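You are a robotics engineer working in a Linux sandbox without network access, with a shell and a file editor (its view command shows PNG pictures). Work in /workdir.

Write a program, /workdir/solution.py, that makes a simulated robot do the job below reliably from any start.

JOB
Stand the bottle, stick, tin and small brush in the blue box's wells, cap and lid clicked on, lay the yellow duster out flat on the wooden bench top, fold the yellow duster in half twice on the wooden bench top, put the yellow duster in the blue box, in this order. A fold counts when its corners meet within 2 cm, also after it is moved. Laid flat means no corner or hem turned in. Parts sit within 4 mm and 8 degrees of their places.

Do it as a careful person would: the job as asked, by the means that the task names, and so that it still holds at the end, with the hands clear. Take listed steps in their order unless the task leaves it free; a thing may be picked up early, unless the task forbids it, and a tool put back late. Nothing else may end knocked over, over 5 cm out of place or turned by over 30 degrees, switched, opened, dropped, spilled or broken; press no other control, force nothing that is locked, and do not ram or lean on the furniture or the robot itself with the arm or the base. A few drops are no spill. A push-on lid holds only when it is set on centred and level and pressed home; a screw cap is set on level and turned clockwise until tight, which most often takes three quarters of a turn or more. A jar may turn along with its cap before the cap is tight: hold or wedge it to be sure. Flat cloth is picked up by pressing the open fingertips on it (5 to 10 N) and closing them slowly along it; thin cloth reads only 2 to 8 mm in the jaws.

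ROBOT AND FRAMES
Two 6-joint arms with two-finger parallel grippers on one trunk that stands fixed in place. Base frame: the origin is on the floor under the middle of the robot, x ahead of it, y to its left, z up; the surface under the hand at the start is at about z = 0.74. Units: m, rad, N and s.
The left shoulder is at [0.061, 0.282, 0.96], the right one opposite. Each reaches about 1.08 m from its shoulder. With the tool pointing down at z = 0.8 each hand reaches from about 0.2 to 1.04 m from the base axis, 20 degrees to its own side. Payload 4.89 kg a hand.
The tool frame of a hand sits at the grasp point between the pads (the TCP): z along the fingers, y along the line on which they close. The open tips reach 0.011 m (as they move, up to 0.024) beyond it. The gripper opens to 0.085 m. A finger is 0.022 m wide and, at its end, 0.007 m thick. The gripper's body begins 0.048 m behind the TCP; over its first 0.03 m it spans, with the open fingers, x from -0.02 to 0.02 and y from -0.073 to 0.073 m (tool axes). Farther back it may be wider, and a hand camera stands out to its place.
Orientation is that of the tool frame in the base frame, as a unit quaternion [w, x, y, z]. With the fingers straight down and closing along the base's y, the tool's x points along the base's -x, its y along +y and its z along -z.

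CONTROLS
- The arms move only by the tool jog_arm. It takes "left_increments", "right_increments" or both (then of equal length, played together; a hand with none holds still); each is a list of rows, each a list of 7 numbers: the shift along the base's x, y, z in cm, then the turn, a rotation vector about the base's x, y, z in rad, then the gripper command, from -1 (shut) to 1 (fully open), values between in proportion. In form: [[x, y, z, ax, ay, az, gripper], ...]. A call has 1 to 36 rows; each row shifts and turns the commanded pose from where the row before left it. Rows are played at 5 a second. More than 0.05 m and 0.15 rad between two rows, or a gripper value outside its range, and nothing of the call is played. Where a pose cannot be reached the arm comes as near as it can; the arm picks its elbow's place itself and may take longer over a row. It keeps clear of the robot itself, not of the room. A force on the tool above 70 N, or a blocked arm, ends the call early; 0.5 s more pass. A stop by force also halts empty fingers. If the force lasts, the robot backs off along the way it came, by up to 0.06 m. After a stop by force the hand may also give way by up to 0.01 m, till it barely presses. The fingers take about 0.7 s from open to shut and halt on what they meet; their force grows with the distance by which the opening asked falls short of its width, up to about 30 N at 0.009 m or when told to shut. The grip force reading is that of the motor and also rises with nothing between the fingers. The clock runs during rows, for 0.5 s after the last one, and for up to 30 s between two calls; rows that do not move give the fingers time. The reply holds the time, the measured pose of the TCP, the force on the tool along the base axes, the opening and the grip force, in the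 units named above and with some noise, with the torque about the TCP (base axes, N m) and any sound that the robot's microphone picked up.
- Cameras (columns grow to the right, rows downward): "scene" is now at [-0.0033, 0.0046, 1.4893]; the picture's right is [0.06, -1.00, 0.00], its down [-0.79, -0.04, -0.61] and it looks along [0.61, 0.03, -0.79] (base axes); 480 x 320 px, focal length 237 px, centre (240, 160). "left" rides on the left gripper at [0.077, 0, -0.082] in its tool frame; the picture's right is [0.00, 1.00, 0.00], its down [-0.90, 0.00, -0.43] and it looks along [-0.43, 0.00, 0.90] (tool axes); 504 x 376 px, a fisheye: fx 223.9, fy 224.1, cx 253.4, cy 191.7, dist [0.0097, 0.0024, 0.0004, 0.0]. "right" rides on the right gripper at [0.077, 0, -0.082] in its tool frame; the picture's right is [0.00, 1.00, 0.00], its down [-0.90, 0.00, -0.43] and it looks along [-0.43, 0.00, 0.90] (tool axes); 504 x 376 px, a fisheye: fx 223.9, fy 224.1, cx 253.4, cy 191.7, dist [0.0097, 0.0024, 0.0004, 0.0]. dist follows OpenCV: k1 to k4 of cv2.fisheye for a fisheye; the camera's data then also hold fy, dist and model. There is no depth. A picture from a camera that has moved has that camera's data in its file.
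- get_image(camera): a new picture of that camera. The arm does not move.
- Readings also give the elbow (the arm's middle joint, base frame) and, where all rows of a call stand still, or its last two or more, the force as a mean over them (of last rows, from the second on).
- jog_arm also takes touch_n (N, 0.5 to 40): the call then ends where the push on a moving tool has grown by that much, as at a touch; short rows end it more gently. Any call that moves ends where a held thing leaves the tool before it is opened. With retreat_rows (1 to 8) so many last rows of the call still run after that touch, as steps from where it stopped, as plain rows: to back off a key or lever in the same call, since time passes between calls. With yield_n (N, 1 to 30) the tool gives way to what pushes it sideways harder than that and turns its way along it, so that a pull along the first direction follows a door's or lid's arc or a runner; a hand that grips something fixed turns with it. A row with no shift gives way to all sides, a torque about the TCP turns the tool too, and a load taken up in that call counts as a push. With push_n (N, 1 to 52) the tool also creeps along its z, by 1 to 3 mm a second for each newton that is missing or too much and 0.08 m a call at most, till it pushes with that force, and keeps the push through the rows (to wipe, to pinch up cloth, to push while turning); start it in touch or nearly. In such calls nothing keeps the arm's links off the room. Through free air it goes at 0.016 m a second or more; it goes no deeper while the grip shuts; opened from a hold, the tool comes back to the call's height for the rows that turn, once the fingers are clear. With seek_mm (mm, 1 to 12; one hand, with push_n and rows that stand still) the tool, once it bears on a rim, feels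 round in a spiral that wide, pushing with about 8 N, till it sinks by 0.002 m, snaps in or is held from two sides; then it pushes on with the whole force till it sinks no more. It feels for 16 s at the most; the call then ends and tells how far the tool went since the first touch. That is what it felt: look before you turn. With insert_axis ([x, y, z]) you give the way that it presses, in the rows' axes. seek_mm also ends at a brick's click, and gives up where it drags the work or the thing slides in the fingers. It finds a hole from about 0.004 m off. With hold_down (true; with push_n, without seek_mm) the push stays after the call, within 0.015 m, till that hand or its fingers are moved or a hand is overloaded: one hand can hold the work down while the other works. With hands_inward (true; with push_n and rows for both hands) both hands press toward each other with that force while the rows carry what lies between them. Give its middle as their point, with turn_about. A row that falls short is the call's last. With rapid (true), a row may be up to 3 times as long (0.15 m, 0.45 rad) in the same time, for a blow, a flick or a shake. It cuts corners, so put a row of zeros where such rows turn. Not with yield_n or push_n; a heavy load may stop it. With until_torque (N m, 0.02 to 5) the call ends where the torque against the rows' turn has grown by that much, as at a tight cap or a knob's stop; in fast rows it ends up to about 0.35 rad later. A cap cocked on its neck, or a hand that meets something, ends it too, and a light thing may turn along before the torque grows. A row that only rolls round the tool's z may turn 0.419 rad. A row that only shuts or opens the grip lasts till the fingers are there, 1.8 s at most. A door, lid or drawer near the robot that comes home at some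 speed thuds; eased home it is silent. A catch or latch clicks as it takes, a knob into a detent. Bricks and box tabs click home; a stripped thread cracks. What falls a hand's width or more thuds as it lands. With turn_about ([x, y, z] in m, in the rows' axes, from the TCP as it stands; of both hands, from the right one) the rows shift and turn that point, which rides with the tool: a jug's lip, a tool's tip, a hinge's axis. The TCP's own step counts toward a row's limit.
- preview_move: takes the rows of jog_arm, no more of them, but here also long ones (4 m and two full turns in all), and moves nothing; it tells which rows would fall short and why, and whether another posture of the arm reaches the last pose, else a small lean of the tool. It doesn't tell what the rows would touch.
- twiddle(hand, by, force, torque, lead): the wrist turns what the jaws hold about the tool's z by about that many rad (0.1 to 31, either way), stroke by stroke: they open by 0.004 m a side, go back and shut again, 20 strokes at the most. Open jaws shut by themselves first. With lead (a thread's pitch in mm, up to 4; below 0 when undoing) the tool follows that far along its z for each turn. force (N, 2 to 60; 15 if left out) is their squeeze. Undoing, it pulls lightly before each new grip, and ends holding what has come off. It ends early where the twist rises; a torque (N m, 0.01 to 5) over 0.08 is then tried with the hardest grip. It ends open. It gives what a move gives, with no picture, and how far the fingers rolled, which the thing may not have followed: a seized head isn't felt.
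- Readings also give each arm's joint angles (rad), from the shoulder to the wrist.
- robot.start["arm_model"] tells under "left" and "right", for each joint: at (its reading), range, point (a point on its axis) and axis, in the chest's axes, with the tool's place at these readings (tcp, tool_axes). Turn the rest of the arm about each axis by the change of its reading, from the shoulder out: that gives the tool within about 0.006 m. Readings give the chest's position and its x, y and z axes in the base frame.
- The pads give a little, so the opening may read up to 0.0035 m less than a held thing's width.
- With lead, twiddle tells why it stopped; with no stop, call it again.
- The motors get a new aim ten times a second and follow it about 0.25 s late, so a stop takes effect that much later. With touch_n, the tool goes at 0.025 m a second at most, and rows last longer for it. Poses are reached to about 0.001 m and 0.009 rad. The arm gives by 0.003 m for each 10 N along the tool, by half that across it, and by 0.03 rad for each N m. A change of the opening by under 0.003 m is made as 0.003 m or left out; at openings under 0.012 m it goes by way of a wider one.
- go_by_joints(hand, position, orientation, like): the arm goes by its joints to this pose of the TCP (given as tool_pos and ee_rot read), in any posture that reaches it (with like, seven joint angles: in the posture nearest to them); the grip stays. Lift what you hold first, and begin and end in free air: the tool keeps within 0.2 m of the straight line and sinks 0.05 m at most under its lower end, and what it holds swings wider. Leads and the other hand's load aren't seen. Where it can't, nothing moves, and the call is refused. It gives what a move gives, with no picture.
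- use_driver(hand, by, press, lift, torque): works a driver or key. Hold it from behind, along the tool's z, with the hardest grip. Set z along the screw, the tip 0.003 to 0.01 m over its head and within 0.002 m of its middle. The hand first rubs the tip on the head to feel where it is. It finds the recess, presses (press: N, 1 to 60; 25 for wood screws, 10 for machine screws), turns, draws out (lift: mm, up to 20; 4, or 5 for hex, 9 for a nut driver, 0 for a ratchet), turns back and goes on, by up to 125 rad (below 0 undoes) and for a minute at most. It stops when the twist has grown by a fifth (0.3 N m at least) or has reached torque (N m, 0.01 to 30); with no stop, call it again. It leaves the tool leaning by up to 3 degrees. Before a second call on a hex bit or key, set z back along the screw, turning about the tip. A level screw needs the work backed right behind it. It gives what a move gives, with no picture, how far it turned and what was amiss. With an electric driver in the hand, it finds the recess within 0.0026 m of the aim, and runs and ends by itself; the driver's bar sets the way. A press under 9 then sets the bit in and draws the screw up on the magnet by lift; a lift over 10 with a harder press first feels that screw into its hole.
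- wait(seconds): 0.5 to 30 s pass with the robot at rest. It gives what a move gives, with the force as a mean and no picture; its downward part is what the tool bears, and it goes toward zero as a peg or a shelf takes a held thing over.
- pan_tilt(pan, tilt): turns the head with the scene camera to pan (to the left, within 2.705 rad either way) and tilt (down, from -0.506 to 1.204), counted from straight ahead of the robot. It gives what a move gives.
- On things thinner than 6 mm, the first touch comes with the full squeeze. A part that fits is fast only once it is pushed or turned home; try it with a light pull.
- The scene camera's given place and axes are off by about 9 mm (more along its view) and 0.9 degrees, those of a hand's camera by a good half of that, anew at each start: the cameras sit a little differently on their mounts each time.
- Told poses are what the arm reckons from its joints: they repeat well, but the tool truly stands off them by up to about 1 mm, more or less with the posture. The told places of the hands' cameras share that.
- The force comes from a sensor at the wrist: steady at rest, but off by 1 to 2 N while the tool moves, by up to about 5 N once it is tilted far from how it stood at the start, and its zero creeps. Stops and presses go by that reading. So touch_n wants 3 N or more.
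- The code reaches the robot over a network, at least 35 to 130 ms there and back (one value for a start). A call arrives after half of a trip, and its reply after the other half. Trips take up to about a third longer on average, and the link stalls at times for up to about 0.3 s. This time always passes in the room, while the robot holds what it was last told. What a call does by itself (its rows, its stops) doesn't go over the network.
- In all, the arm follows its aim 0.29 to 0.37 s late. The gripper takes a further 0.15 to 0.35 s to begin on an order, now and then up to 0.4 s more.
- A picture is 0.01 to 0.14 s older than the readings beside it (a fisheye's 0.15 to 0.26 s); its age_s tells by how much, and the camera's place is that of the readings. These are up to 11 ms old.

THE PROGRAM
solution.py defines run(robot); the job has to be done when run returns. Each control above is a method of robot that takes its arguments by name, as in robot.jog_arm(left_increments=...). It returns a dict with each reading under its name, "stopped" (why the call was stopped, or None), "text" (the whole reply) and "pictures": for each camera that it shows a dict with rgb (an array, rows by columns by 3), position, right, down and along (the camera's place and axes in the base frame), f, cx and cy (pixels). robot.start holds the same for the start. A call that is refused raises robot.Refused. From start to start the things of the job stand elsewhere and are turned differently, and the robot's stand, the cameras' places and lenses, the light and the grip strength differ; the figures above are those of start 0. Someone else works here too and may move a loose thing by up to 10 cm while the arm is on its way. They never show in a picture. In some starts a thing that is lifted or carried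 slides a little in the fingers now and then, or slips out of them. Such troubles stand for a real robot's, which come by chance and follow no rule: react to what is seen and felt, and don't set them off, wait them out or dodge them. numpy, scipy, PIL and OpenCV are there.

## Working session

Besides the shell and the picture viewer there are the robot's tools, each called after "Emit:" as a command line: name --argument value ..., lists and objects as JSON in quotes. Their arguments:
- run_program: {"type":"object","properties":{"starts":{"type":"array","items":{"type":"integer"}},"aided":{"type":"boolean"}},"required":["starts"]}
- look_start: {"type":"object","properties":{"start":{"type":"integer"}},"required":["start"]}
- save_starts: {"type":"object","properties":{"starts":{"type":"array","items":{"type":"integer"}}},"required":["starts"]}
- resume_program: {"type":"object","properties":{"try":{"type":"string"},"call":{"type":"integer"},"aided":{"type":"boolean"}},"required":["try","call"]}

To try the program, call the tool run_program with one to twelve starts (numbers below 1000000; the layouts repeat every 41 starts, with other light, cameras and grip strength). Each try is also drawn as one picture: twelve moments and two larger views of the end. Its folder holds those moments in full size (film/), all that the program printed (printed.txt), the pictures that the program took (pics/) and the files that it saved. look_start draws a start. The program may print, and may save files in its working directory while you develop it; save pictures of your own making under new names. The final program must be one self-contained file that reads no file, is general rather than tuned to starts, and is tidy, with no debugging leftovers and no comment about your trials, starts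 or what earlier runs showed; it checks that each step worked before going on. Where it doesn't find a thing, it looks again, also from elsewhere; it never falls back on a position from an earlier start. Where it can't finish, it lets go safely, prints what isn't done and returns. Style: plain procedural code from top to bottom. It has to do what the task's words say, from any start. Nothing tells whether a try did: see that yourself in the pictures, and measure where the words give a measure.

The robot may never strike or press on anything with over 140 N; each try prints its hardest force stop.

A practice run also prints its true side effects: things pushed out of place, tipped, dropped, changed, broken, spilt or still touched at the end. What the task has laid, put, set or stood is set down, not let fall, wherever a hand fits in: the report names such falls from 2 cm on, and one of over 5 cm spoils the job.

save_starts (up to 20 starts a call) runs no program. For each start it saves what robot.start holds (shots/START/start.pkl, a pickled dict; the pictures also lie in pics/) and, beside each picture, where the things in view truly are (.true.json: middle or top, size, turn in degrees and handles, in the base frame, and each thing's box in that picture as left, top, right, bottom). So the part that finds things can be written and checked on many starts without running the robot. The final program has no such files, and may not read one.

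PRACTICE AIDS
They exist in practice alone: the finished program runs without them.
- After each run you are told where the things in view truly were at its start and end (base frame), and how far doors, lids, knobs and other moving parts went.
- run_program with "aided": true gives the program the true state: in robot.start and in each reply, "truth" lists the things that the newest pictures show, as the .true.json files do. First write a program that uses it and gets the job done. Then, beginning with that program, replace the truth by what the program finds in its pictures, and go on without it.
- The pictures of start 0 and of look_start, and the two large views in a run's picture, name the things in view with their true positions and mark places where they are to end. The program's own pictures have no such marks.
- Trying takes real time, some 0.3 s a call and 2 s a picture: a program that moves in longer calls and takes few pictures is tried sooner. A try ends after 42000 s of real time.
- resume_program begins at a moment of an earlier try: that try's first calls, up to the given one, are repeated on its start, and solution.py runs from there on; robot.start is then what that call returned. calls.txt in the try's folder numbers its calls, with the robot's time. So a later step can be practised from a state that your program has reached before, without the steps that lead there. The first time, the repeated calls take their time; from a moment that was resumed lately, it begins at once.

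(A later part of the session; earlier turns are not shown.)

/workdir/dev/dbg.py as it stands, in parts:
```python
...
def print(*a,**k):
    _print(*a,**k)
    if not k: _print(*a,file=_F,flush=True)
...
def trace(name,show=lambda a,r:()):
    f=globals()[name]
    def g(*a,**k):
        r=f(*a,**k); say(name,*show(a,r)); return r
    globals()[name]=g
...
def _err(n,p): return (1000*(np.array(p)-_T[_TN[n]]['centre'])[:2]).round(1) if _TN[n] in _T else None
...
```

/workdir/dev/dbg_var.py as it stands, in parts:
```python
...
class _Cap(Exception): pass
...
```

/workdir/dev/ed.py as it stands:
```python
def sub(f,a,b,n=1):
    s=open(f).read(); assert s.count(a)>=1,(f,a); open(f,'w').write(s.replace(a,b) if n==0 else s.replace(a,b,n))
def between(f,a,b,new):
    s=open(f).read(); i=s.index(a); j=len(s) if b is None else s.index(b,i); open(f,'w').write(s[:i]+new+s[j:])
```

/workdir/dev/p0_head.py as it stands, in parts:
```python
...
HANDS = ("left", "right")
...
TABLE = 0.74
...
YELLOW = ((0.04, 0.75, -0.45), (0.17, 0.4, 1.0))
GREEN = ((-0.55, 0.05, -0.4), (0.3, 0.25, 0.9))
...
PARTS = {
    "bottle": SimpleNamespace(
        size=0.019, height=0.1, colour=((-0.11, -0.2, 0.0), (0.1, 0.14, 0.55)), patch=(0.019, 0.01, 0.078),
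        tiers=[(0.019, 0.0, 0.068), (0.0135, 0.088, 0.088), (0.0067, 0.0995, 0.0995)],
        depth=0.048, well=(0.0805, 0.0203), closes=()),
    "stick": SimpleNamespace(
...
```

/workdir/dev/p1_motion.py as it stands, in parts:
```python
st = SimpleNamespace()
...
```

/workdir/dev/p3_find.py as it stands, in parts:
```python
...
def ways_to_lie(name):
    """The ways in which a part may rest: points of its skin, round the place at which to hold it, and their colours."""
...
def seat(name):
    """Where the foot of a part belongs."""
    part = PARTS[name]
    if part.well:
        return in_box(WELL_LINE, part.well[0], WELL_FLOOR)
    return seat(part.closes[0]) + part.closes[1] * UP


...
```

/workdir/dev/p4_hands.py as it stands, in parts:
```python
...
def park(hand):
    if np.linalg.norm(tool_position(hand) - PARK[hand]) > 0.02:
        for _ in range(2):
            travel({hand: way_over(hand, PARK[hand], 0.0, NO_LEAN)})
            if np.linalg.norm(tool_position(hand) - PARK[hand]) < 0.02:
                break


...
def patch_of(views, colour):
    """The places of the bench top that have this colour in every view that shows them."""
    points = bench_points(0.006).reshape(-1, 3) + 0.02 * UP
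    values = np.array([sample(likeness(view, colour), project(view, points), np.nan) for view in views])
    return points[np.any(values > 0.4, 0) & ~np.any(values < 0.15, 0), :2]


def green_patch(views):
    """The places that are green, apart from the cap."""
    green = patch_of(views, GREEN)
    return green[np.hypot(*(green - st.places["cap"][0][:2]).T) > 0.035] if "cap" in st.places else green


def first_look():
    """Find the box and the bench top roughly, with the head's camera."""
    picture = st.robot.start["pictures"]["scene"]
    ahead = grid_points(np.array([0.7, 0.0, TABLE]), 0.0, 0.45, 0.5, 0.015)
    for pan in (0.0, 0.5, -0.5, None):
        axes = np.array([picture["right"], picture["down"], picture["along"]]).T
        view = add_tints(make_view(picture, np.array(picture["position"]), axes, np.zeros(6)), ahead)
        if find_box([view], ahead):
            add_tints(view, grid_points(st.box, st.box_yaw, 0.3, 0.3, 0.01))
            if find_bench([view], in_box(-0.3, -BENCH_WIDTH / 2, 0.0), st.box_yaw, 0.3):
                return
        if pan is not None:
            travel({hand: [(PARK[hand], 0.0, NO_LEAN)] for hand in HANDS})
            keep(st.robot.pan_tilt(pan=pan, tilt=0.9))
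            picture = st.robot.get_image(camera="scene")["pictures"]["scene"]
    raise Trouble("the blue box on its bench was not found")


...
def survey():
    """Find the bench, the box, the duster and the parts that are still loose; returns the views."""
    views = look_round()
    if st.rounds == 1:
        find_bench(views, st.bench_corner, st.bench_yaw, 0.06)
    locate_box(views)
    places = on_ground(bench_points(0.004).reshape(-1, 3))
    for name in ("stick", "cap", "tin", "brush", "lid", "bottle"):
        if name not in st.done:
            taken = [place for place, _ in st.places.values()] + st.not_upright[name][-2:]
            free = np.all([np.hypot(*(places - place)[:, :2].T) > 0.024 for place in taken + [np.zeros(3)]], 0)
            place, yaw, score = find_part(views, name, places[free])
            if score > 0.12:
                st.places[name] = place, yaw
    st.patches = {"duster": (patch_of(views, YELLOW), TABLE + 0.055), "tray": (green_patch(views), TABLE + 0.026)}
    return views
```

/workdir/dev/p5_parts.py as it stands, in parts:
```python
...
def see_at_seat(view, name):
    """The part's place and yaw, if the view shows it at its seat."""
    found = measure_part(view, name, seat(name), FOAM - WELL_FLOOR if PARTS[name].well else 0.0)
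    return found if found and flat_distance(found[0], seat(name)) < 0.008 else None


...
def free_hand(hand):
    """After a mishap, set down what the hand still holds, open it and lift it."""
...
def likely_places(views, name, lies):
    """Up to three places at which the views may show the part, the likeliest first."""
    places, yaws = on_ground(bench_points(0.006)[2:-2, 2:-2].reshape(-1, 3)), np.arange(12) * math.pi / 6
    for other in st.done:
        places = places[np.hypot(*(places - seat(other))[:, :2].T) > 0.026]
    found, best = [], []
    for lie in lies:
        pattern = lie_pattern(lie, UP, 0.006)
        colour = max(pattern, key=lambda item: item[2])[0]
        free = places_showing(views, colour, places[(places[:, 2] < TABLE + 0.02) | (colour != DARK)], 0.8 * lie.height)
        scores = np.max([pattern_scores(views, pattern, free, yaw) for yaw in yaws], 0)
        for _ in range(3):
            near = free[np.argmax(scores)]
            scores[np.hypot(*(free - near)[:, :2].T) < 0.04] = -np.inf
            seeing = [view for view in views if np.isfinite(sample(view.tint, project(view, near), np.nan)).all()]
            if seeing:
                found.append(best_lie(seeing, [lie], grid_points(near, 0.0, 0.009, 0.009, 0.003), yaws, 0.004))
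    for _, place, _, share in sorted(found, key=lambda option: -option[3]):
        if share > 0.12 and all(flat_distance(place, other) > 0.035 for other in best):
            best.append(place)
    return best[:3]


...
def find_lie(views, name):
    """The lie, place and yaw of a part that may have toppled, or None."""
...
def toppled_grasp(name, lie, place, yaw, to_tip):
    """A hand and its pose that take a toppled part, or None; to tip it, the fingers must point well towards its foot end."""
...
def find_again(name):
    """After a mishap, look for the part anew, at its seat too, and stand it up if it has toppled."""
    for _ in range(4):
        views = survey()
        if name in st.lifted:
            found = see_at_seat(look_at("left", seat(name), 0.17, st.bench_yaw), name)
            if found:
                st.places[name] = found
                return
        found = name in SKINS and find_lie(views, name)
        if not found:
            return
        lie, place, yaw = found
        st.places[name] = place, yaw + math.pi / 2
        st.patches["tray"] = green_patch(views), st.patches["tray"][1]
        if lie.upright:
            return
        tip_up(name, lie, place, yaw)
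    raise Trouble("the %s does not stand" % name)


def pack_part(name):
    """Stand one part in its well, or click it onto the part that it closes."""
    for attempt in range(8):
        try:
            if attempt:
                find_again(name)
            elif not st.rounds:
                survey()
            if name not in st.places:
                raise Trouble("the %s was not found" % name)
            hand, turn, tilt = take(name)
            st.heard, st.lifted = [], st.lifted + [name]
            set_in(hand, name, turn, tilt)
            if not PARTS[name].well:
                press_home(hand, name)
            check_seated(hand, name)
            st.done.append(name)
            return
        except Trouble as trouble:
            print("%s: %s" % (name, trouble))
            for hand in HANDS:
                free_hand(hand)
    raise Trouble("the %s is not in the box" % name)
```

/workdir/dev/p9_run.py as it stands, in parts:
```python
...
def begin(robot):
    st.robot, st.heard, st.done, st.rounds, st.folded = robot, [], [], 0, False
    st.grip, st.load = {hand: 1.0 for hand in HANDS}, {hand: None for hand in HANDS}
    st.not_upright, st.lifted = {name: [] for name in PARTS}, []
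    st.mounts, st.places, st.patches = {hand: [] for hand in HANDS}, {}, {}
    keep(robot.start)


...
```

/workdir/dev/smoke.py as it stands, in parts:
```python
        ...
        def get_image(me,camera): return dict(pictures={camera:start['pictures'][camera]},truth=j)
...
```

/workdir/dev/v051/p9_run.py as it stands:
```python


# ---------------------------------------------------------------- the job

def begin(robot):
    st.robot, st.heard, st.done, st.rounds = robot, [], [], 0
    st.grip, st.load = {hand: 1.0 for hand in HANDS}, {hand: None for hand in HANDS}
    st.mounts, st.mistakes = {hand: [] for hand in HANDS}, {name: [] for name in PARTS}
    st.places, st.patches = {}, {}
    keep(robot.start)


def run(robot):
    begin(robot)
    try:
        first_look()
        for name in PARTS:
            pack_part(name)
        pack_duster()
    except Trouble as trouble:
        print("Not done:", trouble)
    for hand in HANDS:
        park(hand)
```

```bash
cd /workdir/dev; cat > /tmp/e.py <<'EOF'
from ed import *
f='p5_parts.py'
sub(f,'''        if name in st.lifted:
            found = see_at_seat(''','''        if st.lifted == name:
            st.lifted = None
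            found = see_at_seat(''')
sub(f,'st.heard, st.lifted = [], st.lifted + [name]','st.heard, st.lifted = [], name')
sub('p9_run.py','{name: [] for name in PARTS}, []','{name: [] for name in PARTS}, None')
EOF
PYTHONPATH=. python3 /tmp/e.py
cat > dbg_top.py <<'EOF'
_pp=pack_part; _tu=tip_up
def _tilt(name): st.robot.get_image(camera='scene'); return _T[_TN[name]].get('tilt')
class _Enough(Exception): pass
def pack_part(name):
    V=_VAR.get(START,'').split()
    if not any(v.rstrip('2') not in st.done for v in V): raise _Cap()
    if name in V or name+'2' in V:
        if not st.rounds: survey()
        place,yaw=st.places[name]; lie=ways_to_lie(name)[0]
        try:
            ys=[yaw+math.pi/2,yaw-math.pi/2] if name=='brush' else np.random.default_rng(START).permutation(12)*0.52
            for y in ys:
                if toppled_grasp(name,lie,place,y,True): _tu(name,lie,place,y); break
            if name+'2' in V:
                l=find_lie(survey(),name)
                if l: _tu(name,l[0],l[1],l[2]+math.pi)
        except Trouble as t: say('dev',t); [free_hand(h) for h in HANDS]
        [park(h) for h in HANDS]; print('toppled',name,_tilt(name),end='; '); st.places.pop(name,None); st.lifted=name
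    _N[0]=st.reply['time_s']
    try: _pp(name); (name in V or name+'2' in V) and print('DONE %.0f s'%(st.reply['time_s']-_N[0]))
    except _Enough: print('FAILED',name); raise _Cap()
_N=[0]; _fa=find_again
def find_again(name):
    if st.reply['time_s']-_N[0]>260: raise _Enough()
    _fa(name)
trace('see_lie',lambda a,r:(a[0],r[0].upright,_mm([r[0].grip,r[0].width,r[0].height]),_err(a[0],r[1]),round(math.degrees(r[2])),r[3],'true',_T[_TN[a[0]]]['yaw'],_T[_TN[a[0]]]['tilt']))
def tip_up(name,*a):
    _tu(name,*a); print('tipped',_tilt(name),end='; ')
def pack_duster(): pass
EOF
cat > dbg_v.py <<'EOF'
TCAP=1100; _VAR={1:'bottle tin',2:'stick brush',3:'bottle brush2',4:'stick tin2',5:'tin cap',9:'bottle cap2',10:'brush2 cap',18:'bottle tin',20:'stick cap',22:'brush cap',24:'bottle stick',27:'tin brush'}
EOF
sleep 330; cat /tmp/o34.txt
```

```text
1 p15 bottle t0 rank 9 close lie 0 0.53 d 180
18 p47 tin t0 rank 0 close lie 0 0.42 d 0
2 p97 cap t91 rank 9 close lie 1 0.01 d 310
2 p103 cap t91 rank 9 close lie 1 0.47 d 310
2 p108 cap t91 rank 9 close lie 1 0.01 d 203
2 p138 cap t91 rank 9 close lie 2 0.04 d 219
2 p153 cap t91 rank 9 close lie 1 0.46 d 310
22 p17 tin t91 rank 0 close lie 1 0.38 d 3
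27 p171 cap t180 rank 0 close lie 1 0.47 d 574
4 p139 cap t60 rank 9 close lie 1 0.01 d 128
```

```bash
cd /workdir/dev; cat /tmp/o34.txt | tail -2; cat > /tmp/e.py <<'EOF'
from ed import *
f='p5_parts.py'
sub(f,'''    for other in st.done:
        places = places[np.hypot(*(places - seat(other))[:, :2].T) > 0.026]
''','''    for other in [place for other, (place, _) in st.places.items() if other != name]:
        places = places[np.hypot(*(places - other)[:, :2].T) > 0.03]
    for green in st.patches["tray"][0][::4] if name == "cap" else ():
        places = places[np.hypot(*(places[:, :2] - green).T) > 0.02]
''')
sub(f,'''        st.patches["tray"] = green_patch(views), st.patches["tray"][1]
''','')
f='p4_hands.py'
between(f,'def green_patch(','def first_look(','')
between(f,'''    st.patches = {"duster"''',None,'''    st.patches["duster"] = patch_of(views, YELLOW), TABLE + 0.055
    if "tray" not in st.patches and "cap" in st.places:
        green = patch_of(views, GREEN)
        st.patches["tray"] = green[np.hypot(*(green - st.places["cap"][0][:2]).T) > 0.035], TABLE + 0.026
    return views
''')
sub('p5_parts.py','''st.patches["tray"][0][::4] if name == "cap" else ()''','''st.patches["tray"][0][::4] if name == "cap" and "tray" in st.patches else ()''')
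EOF
PYTHONPATH=. python3 /tmp/e.py; ./build.sh; python3 smoke.py 0 39; ./build.sh dbg.py dbg_var.py dbg_v.py dbg_top.py
```

```text
4 p139 cap t60 rank 9 close lie 1 0.01 d 128
ok 78 476.4254126548767 [0.38 0.5  0.62 0.74]
1857 ../solution.py
  lean added left [-0.028  0.686  0.193] 0.05
0 ok, time 310
  lean added left [-0.028  0.686  0.193] 0.05
39 ok, time 310
1946 ../solution.py
```

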